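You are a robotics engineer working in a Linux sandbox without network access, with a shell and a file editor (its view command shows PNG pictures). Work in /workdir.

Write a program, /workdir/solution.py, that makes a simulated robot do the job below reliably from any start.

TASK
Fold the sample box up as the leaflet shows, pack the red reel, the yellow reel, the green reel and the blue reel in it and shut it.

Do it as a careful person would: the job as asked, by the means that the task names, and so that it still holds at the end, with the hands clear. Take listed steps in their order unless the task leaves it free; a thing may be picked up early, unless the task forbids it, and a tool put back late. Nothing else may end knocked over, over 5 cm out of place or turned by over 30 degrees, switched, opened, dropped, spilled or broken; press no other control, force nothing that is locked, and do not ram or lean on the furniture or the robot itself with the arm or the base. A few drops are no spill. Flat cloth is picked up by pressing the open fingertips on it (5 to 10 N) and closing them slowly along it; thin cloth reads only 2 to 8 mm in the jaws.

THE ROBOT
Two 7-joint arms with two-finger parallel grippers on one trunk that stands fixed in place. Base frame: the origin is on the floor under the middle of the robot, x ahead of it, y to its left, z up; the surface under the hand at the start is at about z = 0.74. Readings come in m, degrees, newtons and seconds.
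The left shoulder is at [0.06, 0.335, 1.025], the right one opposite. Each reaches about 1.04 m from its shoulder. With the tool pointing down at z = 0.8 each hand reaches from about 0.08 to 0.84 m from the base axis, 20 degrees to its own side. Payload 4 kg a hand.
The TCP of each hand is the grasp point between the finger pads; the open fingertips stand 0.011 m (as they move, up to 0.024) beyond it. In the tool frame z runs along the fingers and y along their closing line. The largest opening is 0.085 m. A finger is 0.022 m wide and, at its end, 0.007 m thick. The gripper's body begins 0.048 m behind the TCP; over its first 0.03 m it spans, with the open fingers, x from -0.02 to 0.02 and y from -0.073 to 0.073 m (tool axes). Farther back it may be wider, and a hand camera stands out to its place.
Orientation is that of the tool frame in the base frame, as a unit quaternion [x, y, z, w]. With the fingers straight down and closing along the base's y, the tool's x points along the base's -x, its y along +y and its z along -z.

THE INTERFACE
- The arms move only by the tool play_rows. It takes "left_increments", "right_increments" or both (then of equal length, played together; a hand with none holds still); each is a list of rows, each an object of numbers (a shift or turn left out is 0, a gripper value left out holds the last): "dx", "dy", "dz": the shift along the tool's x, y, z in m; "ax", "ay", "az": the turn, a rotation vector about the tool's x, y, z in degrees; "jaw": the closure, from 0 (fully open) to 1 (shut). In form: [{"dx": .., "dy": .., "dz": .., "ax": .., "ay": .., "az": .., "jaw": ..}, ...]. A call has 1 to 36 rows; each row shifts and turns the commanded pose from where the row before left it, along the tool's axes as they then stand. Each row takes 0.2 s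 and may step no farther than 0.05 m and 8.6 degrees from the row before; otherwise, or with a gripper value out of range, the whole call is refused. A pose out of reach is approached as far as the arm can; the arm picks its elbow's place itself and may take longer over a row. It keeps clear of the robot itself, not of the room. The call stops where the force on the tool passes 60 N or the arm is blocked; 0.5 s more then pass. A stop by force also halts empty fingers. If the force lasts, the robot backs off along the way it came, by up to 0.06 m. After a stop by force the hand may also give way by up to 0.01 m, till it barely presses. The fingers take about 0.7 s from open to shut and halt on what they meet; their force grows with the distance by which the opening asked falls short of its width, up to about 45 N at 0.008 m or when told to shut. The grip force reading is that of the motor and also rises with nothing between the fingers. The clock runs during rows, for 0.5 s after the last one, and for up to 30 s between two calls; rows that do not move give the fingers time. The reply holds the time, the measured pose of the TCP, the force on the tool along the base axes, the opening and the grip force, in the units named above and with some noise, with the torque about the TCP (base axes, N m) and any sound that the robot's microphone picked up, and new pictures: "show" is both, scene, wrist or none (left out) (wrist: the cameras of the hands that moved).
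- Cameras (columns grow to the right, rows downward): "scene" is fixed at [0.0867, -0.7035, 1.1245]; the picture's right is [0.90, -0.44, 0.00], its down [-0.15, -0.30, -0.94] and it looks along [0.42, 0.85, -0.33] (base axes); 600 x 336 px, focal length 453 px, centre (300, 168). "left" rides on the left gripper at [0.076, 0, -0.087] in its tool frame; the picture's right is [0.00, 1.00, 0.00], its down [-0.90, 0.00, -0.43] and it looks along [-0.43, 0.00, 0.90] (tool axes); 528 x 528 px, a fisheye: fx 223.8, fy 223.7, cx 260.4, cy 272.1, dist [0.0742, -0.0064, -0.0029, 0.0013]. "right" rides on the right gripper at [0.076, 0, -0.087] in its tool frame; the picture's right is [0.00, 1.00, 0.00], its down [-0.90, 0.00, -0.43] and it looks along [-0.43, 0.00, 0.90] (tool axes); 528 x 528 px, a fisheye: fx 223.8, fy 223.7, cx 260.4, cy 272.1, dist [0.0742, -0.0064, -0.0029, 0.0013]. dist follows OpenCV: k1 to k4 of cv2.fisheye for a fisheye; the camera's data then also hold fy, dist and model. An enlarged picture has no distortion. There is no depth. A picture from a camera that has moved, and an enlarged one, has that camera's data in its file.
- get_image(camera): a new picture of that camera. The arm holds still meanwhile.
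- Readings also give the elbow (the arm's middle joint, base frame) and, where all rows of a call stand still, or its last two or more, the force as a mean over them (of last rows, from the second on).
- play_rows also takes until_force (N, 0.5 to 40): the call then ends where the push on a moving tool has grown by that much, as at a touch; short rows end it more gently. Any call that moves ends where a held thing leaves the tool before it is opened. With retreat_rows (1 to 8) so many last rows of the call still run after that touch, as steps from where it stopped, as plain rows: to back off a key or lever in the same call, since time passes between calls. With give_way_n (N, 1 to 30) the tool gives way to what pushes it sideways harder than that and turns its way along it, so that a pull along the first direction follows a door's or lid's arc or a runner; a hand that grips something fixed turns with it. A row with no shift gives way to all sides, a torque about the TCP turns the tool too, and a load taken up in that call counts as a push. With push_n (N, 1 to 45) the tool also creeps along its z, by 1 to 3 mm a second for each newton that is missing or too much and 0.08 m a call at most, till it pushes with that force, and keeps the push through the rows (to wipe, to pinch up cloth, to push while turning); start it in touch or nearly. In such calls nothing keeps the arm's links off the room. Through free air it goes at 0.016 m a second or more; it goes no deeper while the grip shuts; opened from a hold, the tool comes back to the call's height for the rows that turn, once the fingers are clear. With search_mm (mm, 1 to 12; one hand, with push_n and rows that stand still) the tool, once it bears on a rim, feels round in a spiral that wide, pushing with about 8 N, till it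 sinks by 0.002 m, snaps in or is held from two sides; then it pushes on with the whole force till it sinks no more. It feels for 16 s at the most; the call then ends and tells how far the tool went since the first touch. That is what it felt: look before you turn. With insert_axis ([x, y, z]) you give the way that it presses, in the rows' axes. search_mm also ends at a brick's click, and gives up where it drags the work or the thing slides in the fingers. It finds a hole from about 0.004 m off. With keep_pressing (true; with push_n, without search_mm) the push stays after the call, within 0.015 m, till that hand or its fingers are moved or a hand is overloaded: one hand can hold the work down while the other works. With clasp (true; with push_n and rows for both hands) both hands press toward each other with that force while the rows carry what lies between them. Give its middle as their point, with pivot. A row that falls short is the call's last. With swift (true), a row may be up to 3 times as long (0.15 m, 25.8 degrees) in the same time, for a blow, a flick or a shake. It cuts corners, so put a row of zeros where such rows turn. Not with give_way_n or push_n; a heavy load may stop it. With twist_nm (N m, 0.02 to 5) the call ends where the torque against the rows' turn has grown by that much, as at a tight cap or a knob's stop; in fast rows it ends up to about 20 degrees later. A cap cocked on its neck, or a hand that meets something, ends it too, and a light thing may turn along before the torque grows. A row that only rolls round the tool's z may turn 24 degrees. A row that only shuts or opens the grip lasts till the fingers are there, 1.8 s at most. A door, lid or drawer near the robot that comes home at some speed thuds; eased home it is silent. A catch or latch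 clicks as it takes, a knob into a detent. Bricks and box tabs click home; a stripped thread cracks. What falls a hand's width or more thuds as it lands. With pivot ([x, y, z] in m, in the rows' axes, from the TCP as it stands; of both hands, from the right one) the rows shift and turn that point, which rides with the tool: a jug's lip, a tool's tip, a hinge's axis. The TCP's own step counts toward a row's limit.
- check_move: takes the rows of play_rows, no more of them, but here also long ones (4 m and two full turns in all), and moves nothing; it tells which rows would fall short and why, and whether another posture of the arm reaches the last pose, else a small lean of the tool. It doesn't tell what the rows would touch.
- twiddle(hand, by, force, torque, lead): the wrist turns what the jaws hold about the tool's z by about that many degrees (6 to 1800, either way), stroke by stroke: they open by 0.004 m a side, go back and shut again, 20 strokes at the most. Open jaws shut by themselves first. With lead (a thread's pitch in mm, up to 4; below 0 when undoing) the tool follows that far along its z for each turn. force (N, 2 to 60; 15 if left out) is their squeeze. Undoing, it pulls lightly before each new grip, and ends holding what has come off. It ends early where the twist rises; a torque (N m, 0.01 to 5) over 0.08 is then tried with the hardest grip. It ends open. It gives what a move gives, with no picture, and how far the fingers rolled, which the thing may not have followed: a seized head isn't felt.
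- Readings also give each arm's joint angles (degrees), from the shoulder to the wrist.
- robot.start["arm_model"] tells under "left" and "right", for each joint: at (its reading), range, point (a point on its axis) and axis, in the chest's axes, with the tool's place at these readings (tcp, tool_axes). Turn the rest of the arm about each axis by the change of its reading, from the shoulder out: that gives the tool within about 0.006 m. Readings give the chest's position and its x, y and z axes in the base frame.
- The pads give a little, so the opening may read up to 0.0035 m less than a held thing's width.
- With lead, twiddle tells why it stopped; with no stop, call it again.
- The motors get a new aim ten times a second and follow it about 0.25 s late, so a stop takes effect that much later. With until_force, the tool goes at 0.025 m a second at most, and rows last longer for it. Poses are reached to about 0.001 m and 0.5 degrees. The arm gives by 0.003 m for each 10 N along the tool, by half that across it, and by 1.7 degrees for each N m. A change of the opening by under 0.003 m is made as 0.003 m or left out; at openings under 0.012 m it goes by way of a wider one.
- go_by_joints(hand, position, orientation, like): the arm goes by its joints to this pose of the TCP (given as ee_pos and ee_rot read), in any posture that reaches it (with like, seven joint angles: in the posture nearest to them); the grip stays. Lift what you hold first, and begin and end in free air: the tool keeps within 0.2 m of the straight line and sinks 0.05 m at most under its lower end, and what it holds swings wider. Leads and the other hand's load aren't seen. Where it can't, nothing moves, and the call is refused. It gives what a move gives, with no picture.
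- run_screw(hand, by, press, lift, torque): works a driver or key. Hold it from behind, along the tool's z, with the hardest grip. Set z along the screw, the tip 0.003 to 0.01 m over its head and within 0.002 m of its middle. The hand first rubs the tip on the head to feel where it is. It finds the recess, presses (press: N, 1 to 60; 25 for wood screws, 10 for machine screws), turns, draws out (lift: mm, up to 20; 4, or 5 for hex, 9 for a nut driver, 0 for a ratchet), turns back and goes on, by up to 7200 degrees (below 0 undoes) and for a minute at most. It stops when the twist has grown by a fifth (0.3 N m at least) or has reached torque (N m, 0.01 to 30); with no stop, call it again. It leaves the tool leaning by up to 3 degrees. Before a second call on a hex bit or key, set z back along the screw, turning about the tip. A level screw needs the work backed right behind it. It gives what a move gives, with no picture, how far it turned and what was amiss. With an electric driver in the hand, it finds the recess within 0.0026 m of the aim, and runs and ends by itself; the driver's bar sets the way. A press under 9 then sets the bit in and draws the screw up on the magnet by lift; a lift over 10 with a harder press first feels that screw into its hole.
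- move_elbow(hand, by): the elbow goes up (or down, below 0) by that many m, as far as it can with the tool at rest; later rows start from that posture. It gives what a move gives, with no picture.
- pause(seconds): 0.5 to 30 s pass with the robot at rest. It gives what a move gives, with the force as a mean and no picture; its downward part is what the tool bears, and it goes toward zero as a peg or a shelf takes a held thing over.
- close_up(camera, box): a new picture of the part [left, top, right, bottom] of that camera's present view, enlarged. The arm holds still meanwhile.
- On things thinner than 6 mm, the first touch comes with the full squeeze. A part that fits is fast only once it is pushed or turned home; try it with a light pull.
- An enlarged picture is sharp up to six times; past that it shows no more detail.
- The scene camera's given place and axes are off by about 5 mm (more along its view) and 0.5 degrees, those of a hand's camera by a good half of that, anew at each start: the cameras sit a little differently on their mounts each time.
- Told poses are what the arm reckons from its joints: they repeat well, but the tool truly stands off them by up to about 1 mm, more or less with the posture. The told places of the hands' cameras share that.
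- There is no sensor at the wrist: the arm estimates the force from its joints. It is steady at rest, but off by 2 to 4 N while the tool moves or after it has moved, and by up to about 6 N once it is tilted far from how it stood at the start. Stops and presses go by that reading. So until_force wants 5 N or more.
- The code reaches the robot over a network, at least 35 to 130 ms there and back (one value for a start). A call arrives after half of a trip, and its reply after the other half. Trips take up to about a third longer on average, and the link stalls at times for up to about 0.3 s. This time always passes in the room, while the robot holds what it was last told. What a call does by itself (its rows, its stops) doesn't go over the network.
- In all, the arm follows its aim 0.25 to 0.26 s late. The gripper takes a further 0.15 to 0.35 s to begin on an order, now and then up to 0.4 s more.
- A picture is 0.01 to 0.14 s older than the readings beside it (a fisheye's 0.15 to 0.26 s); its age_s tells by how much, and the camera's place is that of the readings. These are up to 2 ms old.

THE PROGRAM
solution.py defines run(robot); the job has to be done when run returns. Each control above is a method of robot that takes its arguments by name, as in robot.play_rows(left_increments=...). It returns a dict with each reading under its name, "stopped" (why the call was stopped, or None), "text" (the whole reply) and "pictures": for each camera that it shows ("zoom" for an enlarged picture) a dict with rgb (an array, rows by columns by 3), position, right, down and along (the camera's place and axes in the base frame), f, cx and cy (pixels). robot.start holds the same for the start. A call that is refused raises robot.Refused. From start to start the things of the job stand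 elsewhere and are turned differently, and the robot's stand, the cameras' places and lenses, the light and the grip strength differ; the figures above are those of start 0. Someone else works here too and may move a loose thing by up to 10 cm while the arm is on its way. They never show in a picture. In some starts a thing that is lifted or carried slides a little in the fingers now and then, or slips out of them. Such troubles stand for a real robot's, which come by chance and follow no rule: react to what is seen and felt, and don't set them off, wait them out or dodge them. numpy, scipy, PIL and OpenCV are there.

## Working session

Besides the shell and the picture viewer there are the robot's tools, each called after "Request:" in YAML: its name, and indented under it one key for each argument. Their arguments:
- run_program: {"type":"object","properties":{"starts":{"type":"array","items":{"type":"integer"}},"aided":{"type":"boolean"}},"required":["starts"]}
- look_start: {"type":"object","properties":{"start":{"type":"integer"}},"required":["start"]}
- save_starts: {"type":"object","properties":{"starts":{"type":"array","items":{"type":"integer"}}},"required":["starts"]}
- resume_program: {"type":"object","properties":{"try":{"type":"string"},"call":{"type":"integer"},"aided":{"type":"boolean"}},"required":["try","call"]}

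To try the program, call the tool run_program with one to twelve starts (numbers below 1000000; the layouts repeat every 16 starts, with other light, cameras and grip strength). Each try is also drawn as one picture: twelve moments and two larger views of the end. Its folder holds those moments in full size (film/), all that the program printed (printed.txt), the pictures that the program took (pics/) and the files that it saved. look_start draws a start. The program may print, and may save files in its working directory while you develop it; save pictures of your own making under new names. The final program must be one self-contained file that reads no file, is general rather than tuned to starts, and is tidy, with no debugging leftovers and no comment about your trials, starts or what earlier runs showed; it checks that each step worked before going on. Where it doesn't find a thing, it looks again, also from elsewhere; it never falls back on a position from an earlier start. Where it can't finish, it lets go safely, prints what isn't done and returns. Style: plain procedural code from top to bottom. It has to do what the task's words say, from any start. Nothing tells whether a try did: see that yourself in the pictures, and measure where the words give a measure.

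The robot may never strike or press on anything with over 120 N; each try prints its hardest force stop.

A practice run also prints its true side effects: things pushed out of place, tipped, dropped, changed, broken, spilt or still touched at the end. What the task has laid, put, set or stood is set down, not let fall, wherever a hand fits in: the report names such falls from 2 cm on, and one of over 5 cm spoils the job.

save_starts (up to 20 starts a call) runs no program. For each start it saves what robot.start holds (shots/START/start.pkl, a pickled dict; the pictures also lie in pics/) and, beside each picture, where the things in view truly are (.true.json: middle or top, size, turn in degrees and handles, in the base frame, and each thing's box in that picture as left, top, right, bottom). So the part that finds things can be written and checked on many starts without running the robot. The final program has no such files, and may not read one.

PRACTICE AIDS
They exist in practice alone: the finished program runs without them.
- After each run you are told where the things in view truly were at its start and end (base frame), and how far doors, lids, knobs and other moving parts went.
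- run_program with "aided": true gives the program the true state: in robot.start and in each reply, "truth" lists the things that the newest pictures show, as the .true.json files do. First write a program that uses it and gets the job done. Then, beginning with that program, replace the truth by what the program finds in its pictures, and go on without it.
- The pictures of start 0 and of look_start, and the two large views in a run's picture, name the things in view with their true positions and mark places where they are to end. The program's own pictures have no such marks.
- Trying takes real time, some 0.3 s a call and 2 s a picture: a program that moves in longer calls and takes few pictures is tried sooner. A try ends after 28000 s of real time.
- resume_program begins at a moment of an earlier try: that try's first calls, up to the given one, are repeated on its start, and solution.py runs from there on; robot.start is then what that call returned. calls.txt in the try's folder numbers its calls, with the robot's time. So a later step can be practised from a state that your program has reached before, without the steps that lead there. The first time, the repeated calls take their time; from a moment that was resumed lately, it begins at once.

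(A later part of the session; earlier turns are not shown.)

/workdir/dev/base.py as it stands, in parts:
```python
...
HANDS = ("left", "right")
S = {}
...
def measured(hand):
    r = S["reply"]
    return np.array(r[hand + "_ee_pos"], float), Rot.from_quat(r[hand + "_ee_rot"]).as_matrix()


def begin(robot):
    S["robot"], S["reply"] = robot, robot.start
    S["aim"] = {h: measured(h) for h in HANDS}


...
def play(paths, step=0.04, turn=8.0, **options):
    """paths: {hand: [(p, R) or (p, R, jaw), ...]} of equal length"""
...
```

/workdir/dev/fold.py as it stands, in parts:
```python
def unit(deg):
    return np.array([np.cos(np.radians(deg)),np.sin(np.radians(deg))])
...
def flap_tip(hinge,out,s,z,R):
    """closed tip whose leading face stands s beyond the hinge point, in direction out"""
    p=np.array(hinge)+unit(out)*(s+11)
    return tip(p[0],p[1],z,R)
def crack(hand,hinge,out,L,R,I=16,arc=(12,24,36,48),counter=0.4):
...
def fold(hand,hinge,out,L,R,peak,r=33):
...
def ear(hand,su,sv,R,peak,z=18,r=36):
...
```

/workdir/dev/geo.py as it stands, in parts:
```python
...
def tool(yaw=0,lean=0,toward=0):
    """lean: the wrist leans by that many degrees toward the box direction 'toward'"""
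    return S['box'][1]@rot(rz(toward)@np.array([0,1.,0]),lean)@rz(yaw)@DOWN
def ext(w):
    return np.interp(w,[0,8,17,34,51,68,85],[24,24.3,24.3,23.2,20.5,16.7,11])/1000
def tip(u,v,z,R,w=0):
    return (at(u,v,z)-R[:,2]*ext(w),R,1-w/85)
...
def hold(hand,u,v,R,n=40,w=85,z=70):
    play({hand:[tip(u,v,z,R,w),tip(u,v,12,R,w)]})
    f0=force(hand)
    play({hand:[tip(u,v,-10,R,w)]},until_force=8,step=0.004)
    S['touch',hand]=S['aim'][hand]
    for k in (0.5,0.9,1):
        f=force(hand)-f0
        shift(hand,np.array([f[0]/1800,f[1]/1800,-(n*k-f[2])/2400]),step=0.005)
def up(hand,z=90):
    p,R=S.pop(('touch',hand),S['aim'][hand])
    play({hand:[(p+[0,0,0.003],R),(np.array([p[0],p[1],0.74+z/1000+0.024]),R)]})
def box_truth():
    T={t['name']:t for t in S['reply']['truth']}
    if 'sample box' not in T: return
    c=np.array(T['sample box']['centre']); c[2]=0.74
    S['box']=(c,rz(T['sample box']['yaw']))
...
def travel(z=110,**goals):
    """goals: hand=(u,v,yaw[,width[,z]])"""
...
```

```bash
cd /workdir && ./lg
```

```text
   #t92 STOP4
hold t95 L[1.1, 46.1, 14.8] F[-0.3, 1.3, 43.8] RS=67 LS=67 RFE=74 LFE=70 RBE=77 LBE=75 box [0.373, 0.015, 0.741] y-8.0 t0
crack I8 t100 L[1.1, 46.0, 14.7] F[-1.2, 4.8, 44.6] R[-0.9, -162.7, 97.5] F[-0.5, -1.3, 2.1] RS=67 LS=67 RFE=74 LFE=70 RBE=77 LBE=74 WT=2 IW=-2 box [0.373, 0.015, 0.741] y-8.0 t0
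 rel t101 RS=67 LS=67 RFE=74 LFE=70 RBE=77 LBE=74 WT=2 IW=-2 box [0.373, 0.015, 0.741] y-8.0 t0
low t105 R[-1.3, -215.4, 43.5] F[-0.3, -1.3, 1.8] RS=67 LS=67 RFE=74 LFE=70 RBE=77 LBE=74 WT=2 IW=-2 box [0.373, 0.015, 0.741] y-8.0 t0
a50 t106 R[-1.5, -162.6, 89.4] F[0.4, -1.4, 0.2] RS=67 LS=67 RFE=74 LFE=70 RBE=77 LBE=74 WT=2 IW=-2 box [0.373, 0.015, 0.741] y-8.0 t0
a90 t108 R[-1.2, -102.3, 108.6] F[0.9, -1.2, 0.4] RS=67 LS=67 RFE=74 LFE=70 RBE=77 LBE=74 WT=2 IW=-2 box [0.373, 0.015, 0.741] y-8.0 t0
roll75 t109 R[-1.6, -89.3, 112.5] F[-0.1, -1.8, 2.4] RS=67 LS=67 RFE=74 LFE=70 RBE=77 LBE=74 WT=2 IW=-2 box [0.373, 0.015, 0.741] y-8.0 t0
roll60 t109 R[-1.6, -79.3, 109.1] F[-0.0, -1.1, 1.9] RS=67 LS=67 RFE=74 LFE=70 RBE=77 LBE=74 WT=2 IW=-2 box [0.373, 0.015, 0.741] y-8.0 t0
roll45 t110 R[-1.5, -71.0, 102.8] F[-0.7, -1.3, 1.4] RS=67 LS=67 RFE=74 LFE=70 RBE=77 LBE=74 WT=2 IW=-2 box [0.373, 0.015, 0.741] y-8.0 t0
roll30 t111 R[-1.1, -61.8, 94.7] F[0.5, -0.8, 1.7] RS=67 LS=67 RFE=74 LFE=70 RBE=77 LBE=74 WT=2 IW=-2 box [0.373, 0.015, 0.741] y-8.0 t0
roll15 t112 R[-1.2, -54.5, 85.4] F[-1.2, -0.8, 0.6] RS=67 LS=67 RFE=74 LFE=70 RBE=77 LBE=74 WT=2 IW=-2 box [0.373, 0.015, 0.741] y-8.0 t0
roll0 t112 R[-1.7, -50.1, 75.6] F[-0.7, 0.1, 2.0] RS=67 LS=67 RFE=74 LFE=70 RBE=77 LBE=74 WT=2 IW=-2 box [0.373, 0.015, 0.741] y-8.0 t0
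open14 t114 R[-1.5, -56.9, 76.3] F[-1.0, -0.0, 1.9] RS=67 LS=67 RFE=74 LFE=70 RBE=77 LBE=74 WT=2 IW=-2 box [0.373, 0.015, 0.741] y-8.0 t0
open28 t115 R[-1.3, -63.8, 75.5] F[-1.7, 1.0, 1.7] RS=67 LS=67 RFE=74 LFE=70 RBE=77 LBE=74 WT=2 IW=-2 box [0.373, 0.014, 0.741] y-8.0 t0
open42 t116 R[-1.6, -71.0, 74.2] F[-0.8, 0.7, 1.9] RS=67 LS=67 RFE=74 LFE=70 RBE=77 LBE=74 WT=2 IW=-2 box [0.373, 0.014, 0.741] y-8.0 t0
open54 t118 R[-1.5, -77.3, 71.6] F[0.2, 0.7, 0.8] RS=67 LS=67 RFE=74 LFE=70 RBE=77 LBE=74 WT=2 IW=-2 box [0.373, 0.014, 0.741] y-8.0 t0
d1 t119 R[-1.6, -73.8, 65.0] F[-0.3, -1.2, 0.1] RS=67 LS=67 RFE=74 LFE=70 RBE=77 LBE=74 WT=2 IW=-2 box [0.373, 0.014, 0.741] y-8.0 t0
d2 t120 R[-1.1, -75.2, 57.3] F[-0.6, -1.5, 0.8] RS=67 LS=67 RFE=74 LFE=70 RBE=77 LBE=74 WT=2 IW=-2 box [0.373, 0.014, 0.741] y-8.0 t0
d3 t122 R[-1.2, -77.5, 51.2] F[-0.8, 0.3, 2.2] RS=67 LS=67 RFE=74 LFE=70 RBE=77 LBE=74 WT=2 IW=-2 box [0.373, 0.014, 0.741] y-8.0 t0
d4 t123 R[-1.5, -80.3, 43.2] F[-1.5, -0.1, 1.0] RS=67 LS=67 RFE=74 LFE=70 RBE=77 LBE=74 WT=2 IW=-2 box [0.373, 0.014, 0.741] y-8.0 t0
d5 t124 R[-1.4, -84.4, 36.4] F[-0.3, 0.3, 1.3] RS=67 LS=67 RFE=74 LFE=70 RBE=77 LBE=74 WT=2 IW=-2 box [0.373, 0.014, 0.741] y-8.0 t0
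d6 t125 R[-1.7, -88.4, 32.4] F[0.5, -0.7, 1.6] RS=67 LS=67 RFE=74 LFE=70 RBE=77 LBE=74 WT=2 IW=-2 box [0.373, 0.014, 0.741] y-8.0 t0
d7 t126 R[-2.0, -88.4, 32.6] F[0.3, -0.6, 1.7] RS=67 LS=67 RFE=74 LFE=70 RBE=77 LBE=74 WT=2 IW=-2 box [0.373, 0.014, 0.741] y-8.0 t0
rel t128 R[-1.5, -87.9, 104.5] F[-1.7, -0.5, 1.1] RS=67 LS=67 RFE=74 LFE=70 RBE=77 LBE=74 WT=2 IW=-2 box [0.373, 0.014, 0.741] y-8.0 t0
```

```bash
cd /workdir && cat > dev/dbg.py <<'E'

SHORT={'right side':'RS','left side':'LS','right front ear':'RFE','left front ear':'LFE','right back ear':'RBE','left back ear':'LBE','front wall':'FW','wall top':'WT','inner wall':'IW','back wall':'BW','lid':'LID','lid flap':'LF','right lid wing':'RW','left lid wing':'LW'}
LAST={}
def angles(r=None):
    r=r or S['reply']
    T={t['name']:t for t in r.get('truth',[])}
    s=''
    for k,v in SHORT.items():
        if 'sample box '+k in T:
            a=T['sample box '+k]['now']
            if abs(a-LAST.get(v,0))>=1.5: s+=' %s=%.0f'%(v,a); LAST[v]=a
    if 'sample box' in T:
        b=T['sample box']; q=(b['centre'][0],b['centre'][1],b['centre'][2],b['yaw'],b['tilt'])
        if 'box' not in LAST or np.any(np.abs(np.subtract(q,LAST['box']))>[0.0011,0.0011,0.0011,0.5,0.5]): s+=' box%s'%(q,); LAST['box']=q
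    return s
def log(*a):
    with open('log.txt','a') as f: print(*a,file=f)
def say(tag,hands=HANDS):
    r=S['reply']; s=tag
    for h in hands:
        p=measured(h)[0]; B=S.get('box',(np.zeros(3),np.eye(3))); w=r[h+'_gripper_width']*1000
        p=p+measured(h)[1][:,2]*ext(w)
        s+=' %s(%.1f %.1f %.1f) F(%.0f %.0f %.0f)'%(h[0].upper(),*(B[1].T@(p-B[0])*1000),*(B[1].T@np.array(r[h+'_force'])))
        if 1.5<w<83: s+=' w%.0f g%.0f'%(w,r[h+'_finger_force'])
    log(s+angles())
def note(r):
    extra=[l for l in r['text'].split('\n') if not l.startswith(('t:','left_','right_','chest','left joints','right joints','stops so','picture','scene','left:','right:','truth')) and 'touch' not in l and l.strip()]
    if extra: log('   #t%.0f'%r['t'],[e[:200] for e in extra])
E
cat > lg <<'E'
#!/bin/bash
cat $(ls -d /workdir/runs/* | tail -1)/log.txt
E
grep -n '#' runs/020_start7/log.txt | cut -c1-400
cat > dev/e5.py <<'E'

def run(robot):
    begin(robot); box_truth()
    travel(left=(0,45,270,85,120),right=(0,-215,-90))
    hold('left',0,45,tool(270,12,90),45); say('hold',['left'])
    L=101.5
    T=lambda s,z: flap_tip((0,-91.5),270,s,z,tool(-90))
    for I in (8,13):
        play({'right':[T(L+5,70),T(L+5,8),T(L+5,3),T(L+5,-0.7)]}); say('down',['right'])
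        for k in (0,1,2):
            play({'right':[T(L-I*k/2,-0.7-k*0.45)]}); say('in',['right'])
        for a in (2,4,7,10,15,20):
            c,s=unit(a)
            play({'right':[T((L-I)*c,(L-I*0.6)*s-1)]}); say('a%d'%a,['right'])
        play({'right':[T(L+5,40)]}); say('rel',['right'])
    up('left')
E
./mk base dbg geo fold e5
```

```text
1:   #t92 ["stopped in row 4 (left hand): the force on the tool changed by as much as was asked; the commanded pose now lies on the row's line, as far along as the tool got"]
```

Request:
resume_program:
  try: "019_start7"
  call: 40
  aided: true

```text
start 7: the program ran to its end; ended at 115 s after 29 calls; force stops 0; side effects: none; picture: runs/021_start7/film.png
truly, at the start (base frame, m): sample box middle [0.371, 0.014, 0.741], turned -8.0 degrees; red reel middle [0.618, 0.178, 0.751], turned 93.0 degrees; sample box inside top [0.372, 0.016, 0.743], turned -8.0 degrees; yellow reel middle [0.621, 0.096, 0.751], turned -72.0 degrees; green reel middle [0.604, -0.005, 0.751], turned 173.0 degrees; blue reel middle [0.554, -0.167, 0.751], turned -87.0 degrees; sample box right lid wing middle [0.502, 0.227, 0.741], turned to 0.0 degrees (shut 90.0, open 0.0); sample box right back ear middle [0.497, 0.113, 0.741], turned to 0.0 degrees (shut 90.0, open 0.0); sample box lid middle [0.402, 0.238, 0.741], turned to 0.0 degrees (shut 90.0, open 0.0); sample box back wall middle [0.387, 0.129, 0.741], turned to -0.0 degrees (shut 90.0, open 0.0); sample box lid flap middle [0.417, 0.343, 0.741], turned to 0.0 degrees (shut 90.0, open 0.0); sample box right side middle [0.481, -0.001, 0.741], turned to 0.0 degrees (shut 90.0, open 0.0); sample box left lid wing middle [0.303, 0.255, 0.741],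 turned to 0.0 degrees (shut 90.0, open 0.0); sample box left back ear middle [0.278, 0.143, 0.741], turned to 0.0 degrees (shut 90.0, open 0.0); sample box right front ear middle [0.465, -0.118, 0.741], turned to -0.0 degrees (shut 90.0, open 0.0); alcohol bottle middle [0.325, -0.345, 0.783], turned -90.0 degrees
truly, at the end (base frame, m): sample box middle [0.373, 0.017, 0.741], turned -9.0 degrees; red reel middle [0.618, 0.178, 0.751], turned 93.0 degrees; sample box inside top [0.373, 0.018, 0.743], turned -9.0 degrees; yellow reel middle [0.621, 0.096, 0.751], turned -72.0 degrees; green reel middle [0.604, -0.005, 0.751], turned 173.0 degrees; blue reel middle [0.554, -0.167, 0.751], turned -87.0 degrees; sample box inner wall middle [0.347, -0.151, 0.745], turned to 1.6 degrees (shut 90.0, open 0.0); sample box wall top middle [0.351, -0.125, 0.742], turned to 5.9 degrees (shut 90.0, open 0.0); sample box front wall middle [0.355, -0.098, 0.742], turned to 0.0 degrees (shut 90.0, open 0.0); sample box right back ear middle [0.458, 0.099, 0.774], turned to 76.8 degrees (shut 90.0, open 0.0); sample box left back ear middle [0.316, 0.122, 0.774], turned to 74.5 degrees (shut 90.0, open 0.0); sample box back wall middle [0.39, 0.131, 0.742], turned to 0.3 degrees (shut 90.0, open 0.0); sample box right front ear middle [0.427, -0.089, 0.775], turned to 74.4 degrees (shut 90.0, open 0.0); sample box left front ear middle [0.288, -0.07, 0.774], turned to 70.5 degrees (shut 90.0, open 0.0); sample box right side middle [0.467, 0.002, 0.764], turned to 66.7 degrees (shut 90.0, open 0.0); sample box left side middle [0.278, 0.031, 0.764], turned to 67.3 degrees (shut 90.0, open 0.0)
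truly, parts that move: sample box right lid wing turns from 90 (shut) to 0 (open) degrees: 0 at the start, 0 to 0 on the way, 0 at the end; sample box right back ear turns from 90 (shut) to 0 (open) degrees: 0 at the start, 0 to 76.8 on the way, 76.8 at the end; sample box lid turns from 90 (shut) to 0 (open) degrees: 0 at the start, 0 to 0 on the way, 0 at the end; sample box back wall turns from 90 (shut) to 0 (open) degrees: -0 at the start, -0 to 0.4 on the way, 0.3 at the end; sample box lid flap turns from 90 (shut) to 0 (open) degrees: 0 at the start, 0 to 0 on the way, 0 at the end; sample box right side turns from 90 (shut) to 0 (open) degrees: 0 at the start, 0 to 66.8 on the way, 66.7 at the end; sample box left lid wing turns from 90 (shut) to 0 (open) degrees: 0 at the start, 0 to 0 on the way, 0 at the end; sample box left back ear turns from 90 (shut) to 0 (open) degrees: 0 at the start, 0 to 74.6 on the way, 74.5 at the end
```

```bash
cd /workdir && ./lg
```

```text
   #t92 ["stopped in row 4 (left hand): the force on the tool changed by as much as was asked; the commanded pose now lies on the row's line, as far along as the tool got"]
hold L(2.0 43.7 4.0) F(-2 0 46) RS=67 LS=67 RFE=74 LFE=70 RBE=77 LBE=75 box(0.373, 0.015, 0.741, -8.0, 0)
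down R(-2.4 -208.3 -0.2) F(-2 2 5)
in R(-2.1 -204.3 -0.3) F(-1 -2 5)
in R(-2.2 -203.8 -0.1) F(-0 -8 6)
in R(-2.3 -203.8 -0.1) F(1 -15 10)
a2 R(-2.2 -203.7 1.1) F(2 -13 2)
a4 R(-2.4 -203.5 4.7) F(2 -13 1) FW=2
a7 R(-2.3 -202.8 9.6) F(2 -11 1) WT=3 IW=2
a10 R(-2.1 -202.0 14.6) F(1 -12 2) FW=4 WT=5 IW=5
a15 R(-2.3 -199.4 23.5) F(-1 -12 2) WT=10 IW=10
a20 R(-2.4 -196.2 32.1) F(-1 -11 3) FW=6 WT=13 IW=13
rel R(-1.3 -208.9 40.2) F(-2 -0 1) FW=0 WT=-0 IW=-0
down R(-1.9 -208.5 0.0) F(1 -1 5)
in R(-1.2 -203.9 -0.2) F(-0 -3 4)
in R(-1.1 -203.6 -0.1) F(3 -13 5)
in R(-1.3 -203.5 0.0) F(4 -23 9)
a2 R(-2.5 -202.7 0.9) F(3 -21 2) box(0.373, 0.016, 0.741, -9.0, 0)
a4 R(-2.7 -202.3 3.8) F(3 -21 1)
a7 R(-3.1 -201.3 9.7) F(3 -20 3) WT=5 IW=4
a10 R(-2.8 -199.6 14.3) F(1 -18 4) WT=9 IW=9
a15 R(-2.8 -196.3 23.6) F(1 -15 5) WT=14 IW=14
a20 R(-2.8 -191.9 31.1) F(0 -12 4) WT=22 IW=16
rel R(-1.4 -207.9 39.7) F(1 1 0) WT=6 IW=2
```

```bash
cd /workdir && sed -i "s/and 'touch' not in l/and 'as much as was asked' not in l/" dev/dbg.py && cat > dev/e5.py <<'E'

def run(robot):
    begin(robot); box_truth()
    travel(left=(0,45,270,85,120),right=(0,-215,-90))
    hold('left',0,45,tool(270,12,90),45); say('hold',['left'])
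    L=101.5
    crack('right',(0,-91.5),270,L,tool(-90),13,(7,14,21))
    T=lambda s,z: flap_tip((0,-91.5),270,s,z,tool(-90))
    play({'right':[T(L+4,0.5),T(L-5,0.3)]}); say('in',['right'])
    for a in (15,25,35,45,60,75,90):
        c,s=unit(a)
        play({'right':[T((L-5)*c+1.5*s,min((L-3)*s-6,75))]}); say('a%d'%a,['right'])
    play({'right':[T(40,75),T(90,75)]}); say('rel',['right'])
    travel(right=(0,-190,-180,0,75))
    R=tool(-180)
    def go(tag,*pts,**k):
        play({'right':[tip(0,v,z,R,w) for v,z,w in pts]},**k); say(tag,['right'])
    go('a50',(-190,55,0),(-160,65,0))
    go('a90',(-130,80,0),(-102,88,0))
    for a in (75,60,45,30,15,0):
        c,s=unit(a)
        go('roll%d'%a,(-88+38*c-np.interp(a,[0,20,40,90],[0,4,9,11]),52+38*s,0),show='scene' if a in(45,0) else 'none')
    for w in (14,28,42,54):
        go('open%d'%w,(-50-w/2,52,w))
    go('d1',(-74,44,48),show='scene')
    go('d2',(-75,36,44))
    go('d3',(-77,28,36),show='scene')
    go('d4',(-80,20,28))
    go('d5',(-84,12,20),show='scene')
    go('d6',(-88,8,12))
    go('d7',(-88,8,6),show='scene')
    go('rel',(-88,8,24),(-88,8,24),(-88,80,24),show='both')
    up('left')
E
./mk base dbg geo fold e5
```

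```text
(no output)
```

Request:
resume_program:
  try: "019_start7"
  call: 40
  aided: true

```text
start 7: the program ran to its end; ended at 135 s after 40 calls; force stops 0; side effects: sample box inner is still touched; picture: runs/022_start7/film.png
truly, at the start (base frame, m): sample box middle [0.371, 0.014, 0.741], turned -8.0 degrees; red reel middle [0.618, 0.178, 0.751], turned 93.0 degrees; sample box inside top [0.372, 0.016, 0.743], turned -8.0 degrees; yellow reel middle [0.621, 0.096, 0.751], turned -72.0 degrees; green reel middle [0.604, -0.005, 0.751], turned 173.0 degrees; blue reel middle [0.554, -0.167, 0.751], turned -87.0 degrees; sample box right lid wing middle [0.502, 0.227, 0.741], turned to 0.0 degrees (shut 90.0, open 0.0); sample box right back ear middle [0.497, 0.113, 0.741], turned to 0.0 degrees (shut 90.0, open 0.0); sample box lid middle [0.402, 0.238, 0.741], turned to 0.0 degrees (shut 90.0, open 0.0); sample box back wall middle [0.387, 0.129, 0.741], turned to -0.0 degrees (shut 90.0, open 0.0); sample box lid flap middle [0.417, 0.343, 0.741], turned to 0.0 degrees (shut 90.0, open 0.0); sample box right side middle [0.481, -0.001, 0.741], turned to 0.0 degrees (shut 90.0, open 0.0); sample box left lid wing middle [0.303, 0.255, 0.741], turned to 0.0 degrees (shut 90.0, open 0.0); sample box left back ear middle [0.278, 0.143, 0.741], turned to 0.0 degrees (shut 90.0, open 0.0); sample box right front ear middle [0.465, -0.118, 0.741], turned to -0.0 degrees (shut 90.0, open 0.0); alcohol bottle middle [0.325, -0.345, 0.783], turned -90.0 degrees
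truly, at the end (base frame, m): sample box middle [0.373, 0.015, 0.741], turned -8.0 degrees; red reel middle [0.618, 0.178, 0.751], turned 93.0 degrees; sample box inside top [0.373, 0.017, 0.743], turned -8.0 degrees; yellow reel middle [0.621, 0.096, 0.751], turned -72.0 degrees; green reel middle [0.604, -0.005, 0.751], turned 173.0 degrees; blue reel middle [0.554, -0.167, 0.751], turned -87.0 degrees; sample box inner wall middle [0.361, -0.065, 0.81], turned to 33.0 degrees (shut 90.0, open 0.0); sample box wall top middle [0.358, -0.084, 0.792], turned to 29.6 degrees (shut 90.0, open 0.0); sample box front wall middle [0.359, -0.08, 0.765], turned to 78.3 degrees (shut 90.0, open 0.0); sample box left front ear middle [0.294, -0.064, 0.774], turned to 86.5 degrees (shut 90.0, open 0.0); sample box right front ear middle [0.429, -0.083, 0.775], turned to 87.9 degrees (shut 90.0, open 0.0); sample box right back ear middle [0.458, 0.098, 0.774], turned to 76.7 degrees (shut 90.0, open 0.0); sample box left back ear middle [0.318, 0.12, 0.773], turned to 74.5 degrees (shut 90.0, open 0.0); sample box back wall middle [0.39, 0.13, 0.742], turned to 0.3 degrees (shut 90.0, open 0.0); sample box right side middle [0.468, 0.001, 0.764], turned to 66.3 degrees (shut 90.0, open 0.0); sample box left side middle [0.28, 0.029, 0.764], turned to 70.9 degrees (shut 90.0, open 0.0)
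truly, parts that move: sample box right lid wing turns from 90 (shut) to 0 (open) degrees: 0 at the start, 0 to 0 on the way, 0 at the end; sample box right back ear turns from 90 (shut) to 0 (open) degrees: 0 at the start, 0 to 76.8 on the way, 76.7 at the end; sample box lid turns from 90 (shut) to 0 (open) degrees: 0 at the start, 0 to 0 on the way, 0 at the end; sample box back wall turns from 90 (shut) to 0 (open) degrees: -0 at the start, -0 to 0.5 on the way, 0.3 at the end; sample box lid flap turns from 90 (shut) to 0 (open) degrees: 0 at the start, 0 to 0 on the way, 0 at the end; sample box right side turns from 90 (shut) to 0 (open) degrees: 0 at the start, 0 to 67.2 on the way, 66.3 at the end; sample box left lid wing turns from 90 (shut) to 0 (open) degrees: 0 at the start, 0 to 0 on the way, 0 at the end; sample box left back ear turns from 90 (shut) to 0 (open) degrees: 0 at the start, 0 to 74.6 on the way, 74.5 at the end
```

```bash
cd /workdir && ./lg
```

```text
hold L(2.0 43.7 4.0) F(-2 0 46) RS=67 LS=67 RFE=74 LFE=70 RBE=77 LBE=75 box(0.373, 0.015, 0.741, -8.0, 0)
crack I13 L(1.9 43.9 3.9) F(-2 8 47) R(-2.1 -190.9 34.5) F(1 -11 6) WT=21 IW=22
 rel WT=5 IW=6
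in R(-1.9 -203.1 0.2) F(1 -9 3)
a15 R(-2.3 -198.0 18.8) F(-1 -3 -0) FW=5 WT=11 IW=12
a25 R(-1.9 -191.7 35.1) F(1 -5 -1) FW=13 WT=14 IW=14
a35 R(-2.1 -183.5 50.0) F(-0 -4 -0) FW=19 WT=16 IW=16
a45 R(-2.0 -172.5 63.6) F(0 -3 1) FW=29
a60 R(-1.8 -152.7 75.8) F(-1 -5 2) FW=40 WT=20 IW=20
a75 R(-1.8 -130.4 75.8) F(-1 -4 3) LFE=74 FW=59 WT=17 IW=16
a90 R(-1.7 -104.7 75.6) F(0 -4 3) RS=65 LS=65 RFE=85 LFE=85 FW=81 WT=14 IW=13
rel R(-1.1 -191.8 75.0) F(-0 -1 0) RFE=74 LFE=71 FW=37 WT=7 IW=8
a50 R(-1.4 -159.8 64.6) F(-0 -2 2) FW=49
a90 R(-1.1 -102.2 87.4) F(-2 -3 2) RFE=85 LFE=85 FW=81 WT=12 IW=11
roll75 R(-1.3 -88.7 88.4) F(1 -1 1) RFE=92 LFE=92 FW=88
roll60 R(-0.9 -78.6 85.8) F(-0 -1 3) RFE=100 LFE=100 FW=94 IW=13
roll45 R(-1.4 -70.5 78.8) F(-0 -3 3) RFE=108 LFE=109 FW=98 WT=16 IW=16
roll30 R(-1.3 -61.5 72.4) F(0 -3 6) RFE=117 LFE=117 FW=100 WT=23 IW=20
roll15 R(-1.3 -54.0 64.2) F(-1 -3 8) RFE=130 LFE=130 FW=103 WT=34
roll0 R(-1.2 -49.5 57.6) F(-2 -3 14) RS=67 LS=68 RFE=146 LFE=144 FW=106 WT=40
open14 R(-1.0 -54.1 56.3) F(-1 -0 8) w14 g0 RS=66 LFE=146 WT=43
open28 R(-0.9 -60.9 55.9) F(-0 -0 8) w29 g1
open42 R(-1.0 -68.1 55.8) F(-1 1 9) w43 g2
open54 R(-1.1 -74.4 55.9) F(-1 0 7) w54 g2
d1 R(-0.6 -67.6 50.1) F(-0 5 12) w51 g4 LFE=148 WT=46
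d2 R(-0.6 -72.2 39.2) F(0 0 6) w47 g2 RS=62 RFE=134 LFE=132 FW=100 IW=18
d3 R(-0.5 -76.7 34.8) F(-2 -3 16) w41 g21 RFE=125 LFE=122 FW=94 WT=44 IW=24
d4 R(-0.6 -79.2 33.2) F(-4 -5 27) w41 g27 RS=65 LS=70 RFE=123 LFE=118 FW=91 IW=28
d5 R(-0.5 -79.5 29.3) F(-4 -2 33) w43 g27 RS=66 WT=39 IW=40
d6 R(-0.2 -79.2 27.5) F(-7 3 36) w44 g25 LS=71 RFE=125 WT=34 IW=47
d7 R(-0.1 -79.5 27.3) F(-7 3 36) w43 g26 IW=49
   #t134 ['stopped in row 4 (right hand): the held thing left the tool; the commanded pose is now the measured one']
rel R(-2.3 -87.7 80.6) F(-0 -1 2) w25 g0 RFE=85 LFE=87 FW=72 WT=29 IW=33
```

```bash
cd /workdir && ls runs/022_start7/pics | grep png; python - <<'E'
from PIL import Image
import glob
fs=sorted(glob.glob('/workdir/runs/022_start7/pics/*scene.png'))[-7:]
ims=[Image.open(f).crop((170,130,370,310)).resize((400,360),Image.LANCZOS) for f in fs]
W=Image.new('RGB',(1600,720))
for i,im in enumerate(ims): W.paste(im,(i%4*400,i//4*360))
W.save('/workdir/pics/m.png')
E
```

```text
055_left.png
055_right.png
055_scene.png
084_scene.png
087_scene.png
092_scene.png
094_scene.png
096_scene.png
098_scene.png
099_right.png
099_scene.png
```

View /workdir/pics/m.png

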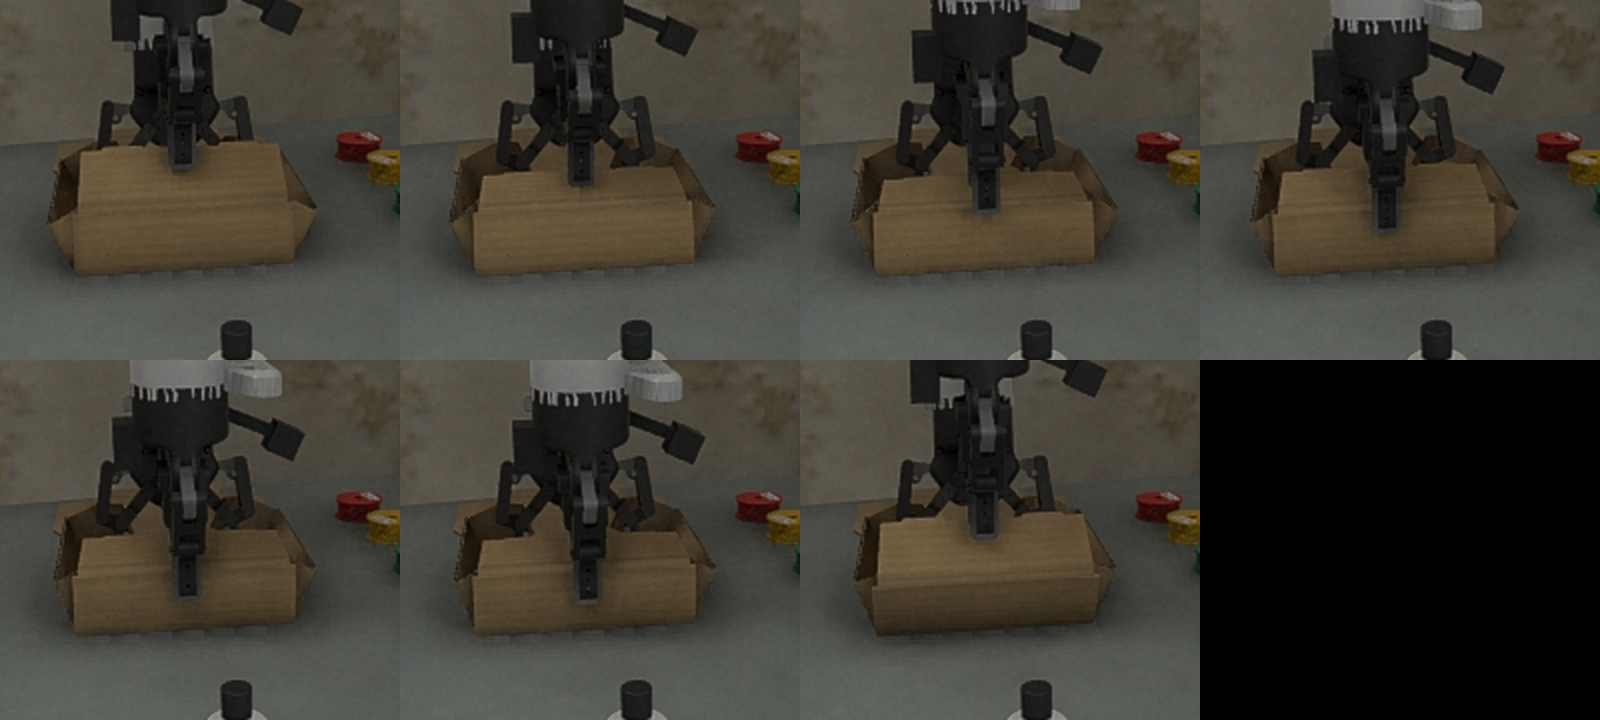

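```bash
cd /workdir
for r in runs/0{10,11,12,13,14,15,16}_start7; do echo $r; cat $r/log.txt 2>/dev/null | sed -E 's/ [A-Z]+=-?0\b//g; s/ box.*//' | grep -E 'RS=(6|7|8|9|1[0-9])[0-9]' | cut -c1-120 | tail -22; done
```

```text
runs/010_start7
runs/011_start7
a90 t21 R[50.5, -39.8, 36.7] F[4.3, -2.1, 2.8] RS=78
a105 t24 R[44.1, -40.3, 36.0] F[4.7, -0.9, 2.0] RS=85
a120 t27 R[40.7, -39.7, 35.9] F[7.0, 1.1, 2.2] RS=92
a135 t30 R[31.7, -39.8, 35.0] F[7.9, 0.1, 0.0] RS=116
runs/012_start7
a130 t58 R[75.5, -54.9, 51.5] F[4.8, -0.5, 2.9] RS=126
  rel t61 RS=64
a145 t63 R[70.6, -54.7, 47.7] F[4.6, -2.1, 4.2] RS=135 RFE=-1 RBE=-1
  rel t66 RS=70 RFE=-1 RBE=-1
a160 t68 R[68.4, -54.4, 45.3] F[7.1, -4.0, 14.1] RS=140 RFE=-10 RBE=-9
  rel t71 RS=76 RFE=-1 RBE=-1
a175 t73 R[67.3, -54.5, 43.2] F[3.1, -5.0, 27.4] RS=144 RFE=-18 RBE=-18
  rel t76 RS=80 RFE=-9 RBE=-9
a185 t79 R[66.7, -53.6, 40.6] F[3.2, -5.8, 32.5] RS=148 RFE=-31 RBE=-31
  rel t82 RS=84 RFE=-20 RBE=-20
  rel t83 RS=84 RFE=-20 RBE=-20
runs/013_start7
runs/014_start7
fold138 t20 R[74.0, -0.0, 50.8] F[4.5, -1.9, 5.0] RS=135 RFE=-1 RBE=-1
 rel t21 RS=68 RFE=-1 RBE=-1
crack t31 L[-152.2, 0.1, 23.9] F[-2.5, 0.7, 6.0] RS=68 RFE=-1 RBE=-1
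 rel t32 RS=68 RFE=-1 RBE=-1
fold138 t36 L[-70.4, 0.1, 46.8] F[-1.4, 0.7, 2.3] RS=68 RFE=-1 RBE=-1
 rel t37 RS=68 RFE=-1 RBE=-1
ear130 t41 L[-52.5, 71.8, 53.1] F[-0.9, 2.6, 2.9] RS=68 RFE=-1 RBE=-1
 rel t42 RS=68 RFE=-1 RBE=-1
ear145 t48 L[-59.1, -65.4, 53.6] F[0.3, -1.1, 2.2] RS=68 RFE=-1 RBE=-1
 rel t51 RS=68 RFE=-1 RBE=-1
runs/015_start7
runs/016_start7
```

```bash
cd /workdir && cat > dev/e6.py <<'E'

def over(hand,hinge,out,R,peak,dwell=0,r=33,a0=80):
    T=lambda s,z: flap_tip(hinge,out,s,z,R)
    def pt(a):
        c,s=unit(a); return T(r*c+(1.5-3.5)*s,1.5+r*s)
    play({hand:[pt(a) for a in np.linspace(a0,peak,8)]+[pt(peak)]}); say('over%d'%peak,[hand])
    if dwell: S['robot'].pause(seconds=dwell); play({hand:[pt(peak)]}); say('  dwell',[hand])
    play({hand:[pt(a) for a in np.linspace(peak,a0,8)]+[T(22,r+1.5),T(28,r+1.5)]}); say(' rel',[])
def run(robot):
    begin(robot); box_truth()
    RR=tool(-180)
    travel(left=(-50,0,0,85),right=(150,0,-180))
    hold('left',-45,0,tool(0,10,180),45); say('hold',['left'])
    crack('right',(86.5,0),0,48.5,RR,16)
    fold('right',(86.5,0),0,48.5,RR,95)
    play({'right':[flap_tip((86.5,0),0,48,75,RR),flap_tip((86.5,0),0,48,34,RR),flap_tip((86.5,0),0,20,34,RR)]})
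    for peak,dw in ((135,0),(135,0),(135,15),(135,0),(150,0),(150,0),(165,0),(180,0),(195,0),(195,5)):
        over('right',(86.5,0),0,RR,peak,dw)
    up('right')
    for k in range(3): ear('right',1,1,RR,160)
    ear('right',1,-1,RR,175)
    up('left')
E
./mk base dbg geo fold e6
```

```text
(no output)
```

Request:
run_program:
  starts: [7]
  aided: true

```text
start 7: the program ran to its end; ended at 122 s after 46 calls; force stops 1, the hardest at 60 N; side effects: none; picture: runs/023_start7/film.png
truly, at the start (base frame, m): sample box middle [0.371, 0.014, 0.741], turned -8.0 degrees; red reel middle [0.618, 0.178, 0.751], turned 93.0 degrees; sample box inside top [0.372, 0.016, 0.743], turned -8.0 degrees; yellow reel middle [0.621, 0.096, 0.751], turned -72.0 degrees; green reel middle [0.604, -0.005, 0.751], turned 173.0 degrees; blue reel middle [0.554, -0.167, 0.751], turned -87.0 degrees; sample box right lid wing middle [0.502, 0.227, 0.741], turned to 0.0 degrees (shut 90.0, open 0.0); sample box right back ear middle [0.497, 0.113, 0.741], turned to 0.0 degrees (shut 90.0, open 0.0); sample box lid middle [0.402, 0.238, 0.741], turned to 0.0 degrees (shut 90.0, open 0.0); sample box back wall middle [0.387, 0.129, 0.741], turned to -0.0 degrees (shut 90.0, open 0.0); sample box lid flap middle [0.417, 0.343, 0.741], turned to 0.0 degrees (shut 90.0, open 0.0); sample box right side middle [0.481, -0.001, 0.741], turned to 0.0 degrees (shut 90.0, open 0.0); sample box left lid wing middle [0.303, 0.255, 0.741], turned to 0.0 degrees (shut 90.0, open 0.0); sample box left back ear middle [0.278, 0.143, 0.741], turned to 0.0 degrees (shut 90.0, open 0.0); sample box right front ear middle [0.465, -0.118, 0.741], turned to -0.0 degrees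 (shut 90.0, open 0.0); alcohol bottle middle [0.325, -0.345, 0.783], turned -90.0 degrees
truly, at the end (base frame, m): sample box middle [0.306, -0.029, 0.741], turned -30.0 degrees; red reel middle [0.618, 0.178, 0.751], turned 93.0 degrees; sample box inside top [0.307, -0.027, 0.743], turned -30.0 degrees; yellow reel middle [0.621, 0.096, 0.751], turned -72.0 degrees; green reel middle [0.604, -0.005, 0.751], turned 173.0 degrees; blue reel middle [0.554, -0.167, 0.751], turned -87.0 degrees; sample box right side middle [0.381, -0.072, 0.766], turned to 88.8 degrees (shut 90.0, open 0.0); sample box right front ear middle [0.344, -0.177, 0.765], turned to -44.2 degrees (shut 90.0, open 0.0); sample box back wall middle [0.364, 0.072, 0.742], turned to 0.0 degrees (shut 90.0, open 0.0); sample box right back ear middle [0.438, 0.028, 0.765], turned to 3.7 degrees (shut 90.0, open 0.0); sample box left side middle [0.21, 0.027, 0.742], turned to 0.2 degrees (shut 90.0, open 0.0); sample box left back ear middle [0.268, 0.127, 0.742], turned to 0.2 degrees (shut 90.0, open 0.0); sample box front wall middle [0.248, -0.129, 0.742], turned to 0.0 degrees (shut 90.0, open 0.0); sample box wall top middle [0.234, -0.152, 0.742], turned to -0.0 degrees (shut 90.0, open 0.0); sample box lid middle [0.42, 0.167, 0.742], turned to -0.0 degrees (shut 90.0, open 0.0); sample box inner wall middle [0.221, -0.176, 0.742], turned to -0.0 degrees (shut 90.0, open 0.0)
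truly, parts that move: sample box right lid wing turns from 90 (shut) to 0 (open) degrees: 0 at the start, 0 to 0 on the way, 0 at the end; sample box right back ear turns from 90 (shut) to 0 (open) degrees: 0 at the start, -78.9 to 24.5 on the way, 3.7 at the end; sample box lid turns from 90 (shut) to 0 (open) degrees: 0 at the start, 0 to 0 on the way, -0 at the end; sample box back wall turns from 90 (shut) to 0 (open) degrees: -0 at the start, -0 to 0.3 on the way, 0 at the end; sample box lid flap turns from 90 (shut) to 0 (open) degrees: 0 at the start, 0 to 0 on the way, 0 at the end; sample box right side turns from 90 (shut) to 0 (open) degrees: 0 at the start, 0 to 161.4 on the way, 88.8 at the end; sample box left lid wing turns from 90 (shut) to 0 (open) degrees: 0 at the start, 0 to 0.1 on the way, 0.1 at the end; sample box left back ear turns from 90 (shut) to 0 (open) degrees: 0 at the start, 0 to 0.2 on the way, 0.2 at the end
```

```bash
cd /workdir && ./lg
```

```text
hold L(-45.1 -0.7 3.6) F(1 1 44) box(0.371, 0.014, 0.741, -8.0, 0)
crack I16 L(-45.2 -0.6 3.5) F(-7 3 46) R(130.3 -0.7 35.8) F(13 -0 7) RS=48
 rel RS=20
fold95 R(96.6 -0.9 36.4) F(5 -1 3) RS=94
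 rel RS=48
over135 R(75.7 -0.9 27.0) F(3 -2 3) RS=133
 rel RS=68
over135 R(75.4 -1.0 27.3) F(4 -2 3) RS=133
 rel RS=72
over135 R(75.0 -1.0 26.9) F(4 -2 2) RS=134
  dwell R(74.7 -0.9 26.8) F(3 -1 2)
 rel RS=80
over135 R(75.0 -0.8 27.2) F(4 -3 2) RS=133
 rel RS=80
over150 R(72.6 -1.0 24.5) F(7 -3 10) RS=139 RFE=-7 RBE=-7
 rel RS=81 RFE=-1 RBE=-1
over150 R(72.5 -1.1 24.5) F(5 -3 12) RS=139 RFE=-8 RBE=-8
 rel RS=81 RFE=-1 RBE=-1
over165 R(70.5 -1.0 22.1) F(5 -6 20) RS=144 RFE=-18 RBE=-18
 rel RS=83 RFE=-8 RBE=-8
over180 R(69.8 0.1 18.8) F(4 -6 28) RS=149 RFE=-33 RBE=-33
 rel RS=86 RFE=-25 RBE=-25
over195 R(68.0 1.1 11.9) F(-1 -7 35) RS=161 RFE=-78 RBE=-78
 rel RS=90 RFE=-38 RBE=-38
over195 R(66.7 0.1 12.2) F(-4 -9 34) RS=161 RFE=-79 RBE=-79
  dwell R(67.0 0.4 12.1) F(-3 -9 34)
 rel RS=96 RFE=-45 RBE=-45
   #t101 ['stopped in row 14 (left hand): the force on the tool passed its limit at 60 N (the readings are from after the stop); the commanded pose is now the measured one']
ear160 R(76.1 121.4 21.3) F(-0 1 1) RS=93 RBE=23 box(0.364, 0.011, 0.741, -7.0, 0)
 rel RBE=6 box(0.334, -0.008, 0.741, -13.0, 0)
ear160 R(63.1 59.2 18.5) F(-0 0 1) RS=89 RBE=24 box(0.306, -0.029, 0.741, -30.0, 0)
 rel RBE=6
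ear160 R(62.7 59.1 18.0) F(-1 -0 2) RBE=4
 rel
ear175 R(73.1 -54.4 17.3) F(-2 -1 1)
 rel
```

```bash
cd /workdir
cat > dev/e6.py <<'E'

def over(hand,hinge,out,R,peak,dwell=0,r=33,a0=80):
    T=lambda s,z: flap_tip(hinge,out,s,z,R)
    def pt(a):
        c,s=unit(a); return T(r*c+(1.5-3.5)*s,1.5+r*s)
    play({hand:[pt(a) for a in np.linspace(a0,peak,6)]+[pt(peak)]}); say('over%d %d'%(peak,dwell),[hand])
    if dwell: S['robot'].pause(seconds=dwell)
    play({hand:[pt(a) for a in np.linspace(peak,a0,6)]+[T(22,r+1.5),T(28,r+1.5)]}); say(' rel',[])
def ear(hand,su,sv,R,peak,dwell=0,z=18,r=36):
    def pt(e,z=z):
        c,s=unit(e)
        along=np.array([-s,c]); normal=np.array([c,s])
        p=np.array([np.interp(e,[0,90],[94,87.5]),88.4])+along*r+normal*(1.5+np.abs(normal)@[11,9.5])
        return tip(su*p[0],sv*p[1],z,R)
    play({hand:[pt(-35,80),pt(-35)]+[pt(a) for a in np.linspace(-15,peak,14)]+[pt(peak)]}); say('ear%d %d'%(peak,dwell),[hand])
    if dwell: S['robot'].pause(seconds=dwell)
    play({hand:[pt(peak-30),pt(peak-50),pt(75),pt(70,80)]}); say(' rel',[])
def run(robot):
    begin(robot); box_truth()
    RR=tool(-180)
    travel(left=(-50,0,0,85),right=(150,0,-180))
    hold('left',-45,0,tool(0,10,180),42); say('hold',['left'])
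    crack('right',(86.5,0),0,48.5,RR,16)
    fold('right',(86.5,0),0,48.5,RR,95)
    play({'right':[flap_tip((86.5,0),0,48,75,RR),flap_tip((86.5,0),0,48,34,RR),flap_tip((86.5,0),0,20,34,RR)]})
    for peak,dw in ((150,3),(150,5),(150,10),(150,30),(150,30),(160,20)):
        over('right',(86.5,0),0,RR,peak,dw)
    up('right')
    ear('right',1,1,RR,150,5)
    ear('right',1,1,RR,150,10)
    ear('right',1,1,RR,165,20)
    ear('right',1,-1,RR,145,15)
    S['robot'].pause(seconds=30);S['robot'].pause(seconds=30)
    up('left'); say('later',[])
E
./mk base dbg geo fold e6
```

```text
(no output)
```

Request:
run_program:
  starts: [7]
  aided: true

```text
start 7: the program ran to its end; ended at 292 s after 46 calls; force stops 0; side effects: none; picture: runs/024_start7/film.png
truly, at the start (base frame, m): sample box middle [0.371, 0.014, 0.741], turned -8.0 degrees; red reel middle [0.618, 0.178, 0.751], turned 93.0 degrees; sample box inside top [0.372, 0.016, 0.743], turned -8.0 degrees; yellow reel middle [0.621, 0.096, 0.751], turned -72.0 degrees; green reel middle [0.604, -0.005, 0.751], turned 173.0 degrees; blue reel middle [0.554, -0.167, 0.751], turned -87.0 degrees; sample box right lid wing middle [0.502, 0.227, 0.741], turned to 0.0 degrees (shut 90.0, open 0.0); sample box right back ear middle [0.497, 0.113, 0.741], turned to 0.0 degrees (shut 90.0, open 0.0); sample box lid middle [0.402, 0.238, 0.741], turned to 0.0 degrees (shut 90.0, open 0.0); sample box back wall middle [0.387, 0.129, 0.741], turned to -0.0 degrees (shut 90.0, open 0.0); sample box lid flap middle [0.417, 0.343, 0.741], turned to 0.0 degrees (shut 90.0, open 0.0); sample box right side middle [0.481, -0.001, 0.741], turned to 0.0 degrees (shut 90.0, open 0.0); sample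 box left lid wing middle [0.303, 0.255, 0.741], turned to 0.0 degrees (shut 90.0, open 0.0); sample box left back ear middle [0.278, 0.143, 0.741], turned to 0.0 degrees (shut 90.0, open 0.0); sample box right front ear middle [0.465, -0.118, 0.741], turned to -0.0 degrees (shut 90.0, open 0.0); alcohol bottle middle [0.325, -0.345, 0.783], turned -90.0 degrees
truly, at the end (base frame, m): sample box middle [0.37, 0.014, 0.741], turned -8.0 degrees; red reel middle [0.618, 0.178, 0.751], turned 93.0 degrees; sample box inside top [0.371, 0.015, 0.743], turned -8.0 degrees; yellow reel middle [0.621, 0.096, 0.751], turned -72.0 degrees; green reel middle [0.604, -0.005, 0.751], turned 173.0 degrees; blue reel middle [0.554, -0.167, 0.751], turned -87.0 degrees; sample box right front ear middle [0.417, -0.085, 0.768], turned to 83.7 degrees (shut 90.0, open 0.0); sample box left side middle [0.261, 0.029, 0.742], turned to 0.3 degrees (shut 90.0, open 0.0); sample box front wall middle [0.355, -0.101, 0.742], turned to 0.0 degrees (shut 90.0, open 0.0); sample box wall top middle [0.351, -0.128, 0.742], turned to -0.0 degrees (shut 90.0, open 0.0); sample box inner wall middle [0.347, -0.155, 0.742], turned to -0.0 degrees (shut 90.0, open 0.0); sample box right side middle [0.458, 0.002, 0.766], turned to 84.4 degrees (shut 90.0, open 0.0); sample box back wall middle [0.386, 0.128, 0.742], turned to 0.0 degrees (shut 90.0, open 0.0); sample box right back ear middle [0.443, 0.09, 0.768], turned to 96.5 degrees (shut 90.0, open 0.0); sample box left back ear middle [0.277, 0.143, 0.742], turned to 0.3 degrees (shut 90.0, open 0.0); sample box left front ear middle [0.245, -0.088, 0.742], turned to 0.0 degrees (shut 90.0, open 0.0)
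truly, parts that move: sample box right lid wing turns from 90 (shut) to 0 (open) degrees: 0 at the start, 0 to 0 on the way, -0 at the end; sample box right back ear turns from 90 (shut) to 0 (open) degrees: 0 at the start, -27.9 to 161.8 on the way, 96.5 at the end; sample box lid turns from 90 (shut) to 0 (open) degrees: 0 at the start, -0.1 to 0 on the way, -0.1 at the end; sample box back wall turns from 90 (shut) to 0 (open) degrees: -0 at the start, -0 to 0.2 on the way, 0 at the end; sample box lid flap turns from 90 (shut) to 0 (open) degrees: 0 at the start, 0 to 0 on the way, 0 at the end; sample box right side turns from 90 (shut) to 0 (open) degrees: 0 at the start, 0 to 146.6 on the way, 84.4 at the end; sample box left lid wing turns from 90 (shut) to 0 (open) degrees: 0 at the start, 0 to 0 on the way, 0 at the end; sample box left back ear turns from 90 (shut) to 0 (open) degrees: 0 at the start, 0 to 0.3 on the way, 0.3 at the end
```

```bash
cd /workdir && ./lg
```

```text
hold L(-45.1 -0.5 3.8) F(-0 3 41) box(0.371, 0.014, 0.741, -8.0, 0)
crack I16 L(-45.2 -0.5 3.7) F(-8 3 44) R(130.4 -0.8 35.6) F(13 -2 7) RS=48
 rel RS=19
fold95 R(95.7 -0.7 36.3) F(5 -2 2) RS=95
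 rel RS=50
over150 3 R(72.9 -0.4 24.4) F(7 -4 9) RS=139 RFE=-7 RBE=-7
 rel RS=80 RFE=-1 RBE=-1
over150 5 R(72.3 -0.5 24.6) F(6 -3 11) RS=139 RFE=-8 RBE=-8
 rel RS=84 RFE=-1 RBE=-1
over150 10 R(72.1 -0.6 24.6) F(5 -3 11) RS=139 RFE=-8 RBE=-8
 rel RS=84 RFE=-1 RBE=-1
over150 30 R(71.9 -1.2 24.6) F(7 -4 9) RS=139 RFE=-8 RBE=-8
 rel RS=84 RFE=-1 RBE=-1
over150 30 R(71.7 -0.3 24.8) F(5 -2 10) RS=139 RFE=-8 RBE=-8
 rel RS=84 RFE=-1 RBE=-1
over160 20 R(70.3 -1.0 22.8) F(4 -4 16) RS=142 RFE=-14 RBE=-14
 rel RS=88
ear150 5 R(54.5 64.1 18.4) F(-0 1 2) RS=85 RBE=146
 rel RBE=85
ear150 10 R(54.8 63.3 18.0) F(-1 1 1) RS=82 RBE=147
 rel RBE=88
ear165 20 R(63.1 55.4 18.2) F(-1 -0 2) RBE=162
 rel RBE=97
ear145 15 R(54.0 -69.9 18.6) F(-2 -1 3) RS=86 RFE=141
 rel RS=84 RFE=84
   #t292 ['stopped in row 3 (left hand): the held thing left the tool; the commanded pose is now the measured one']
later
```

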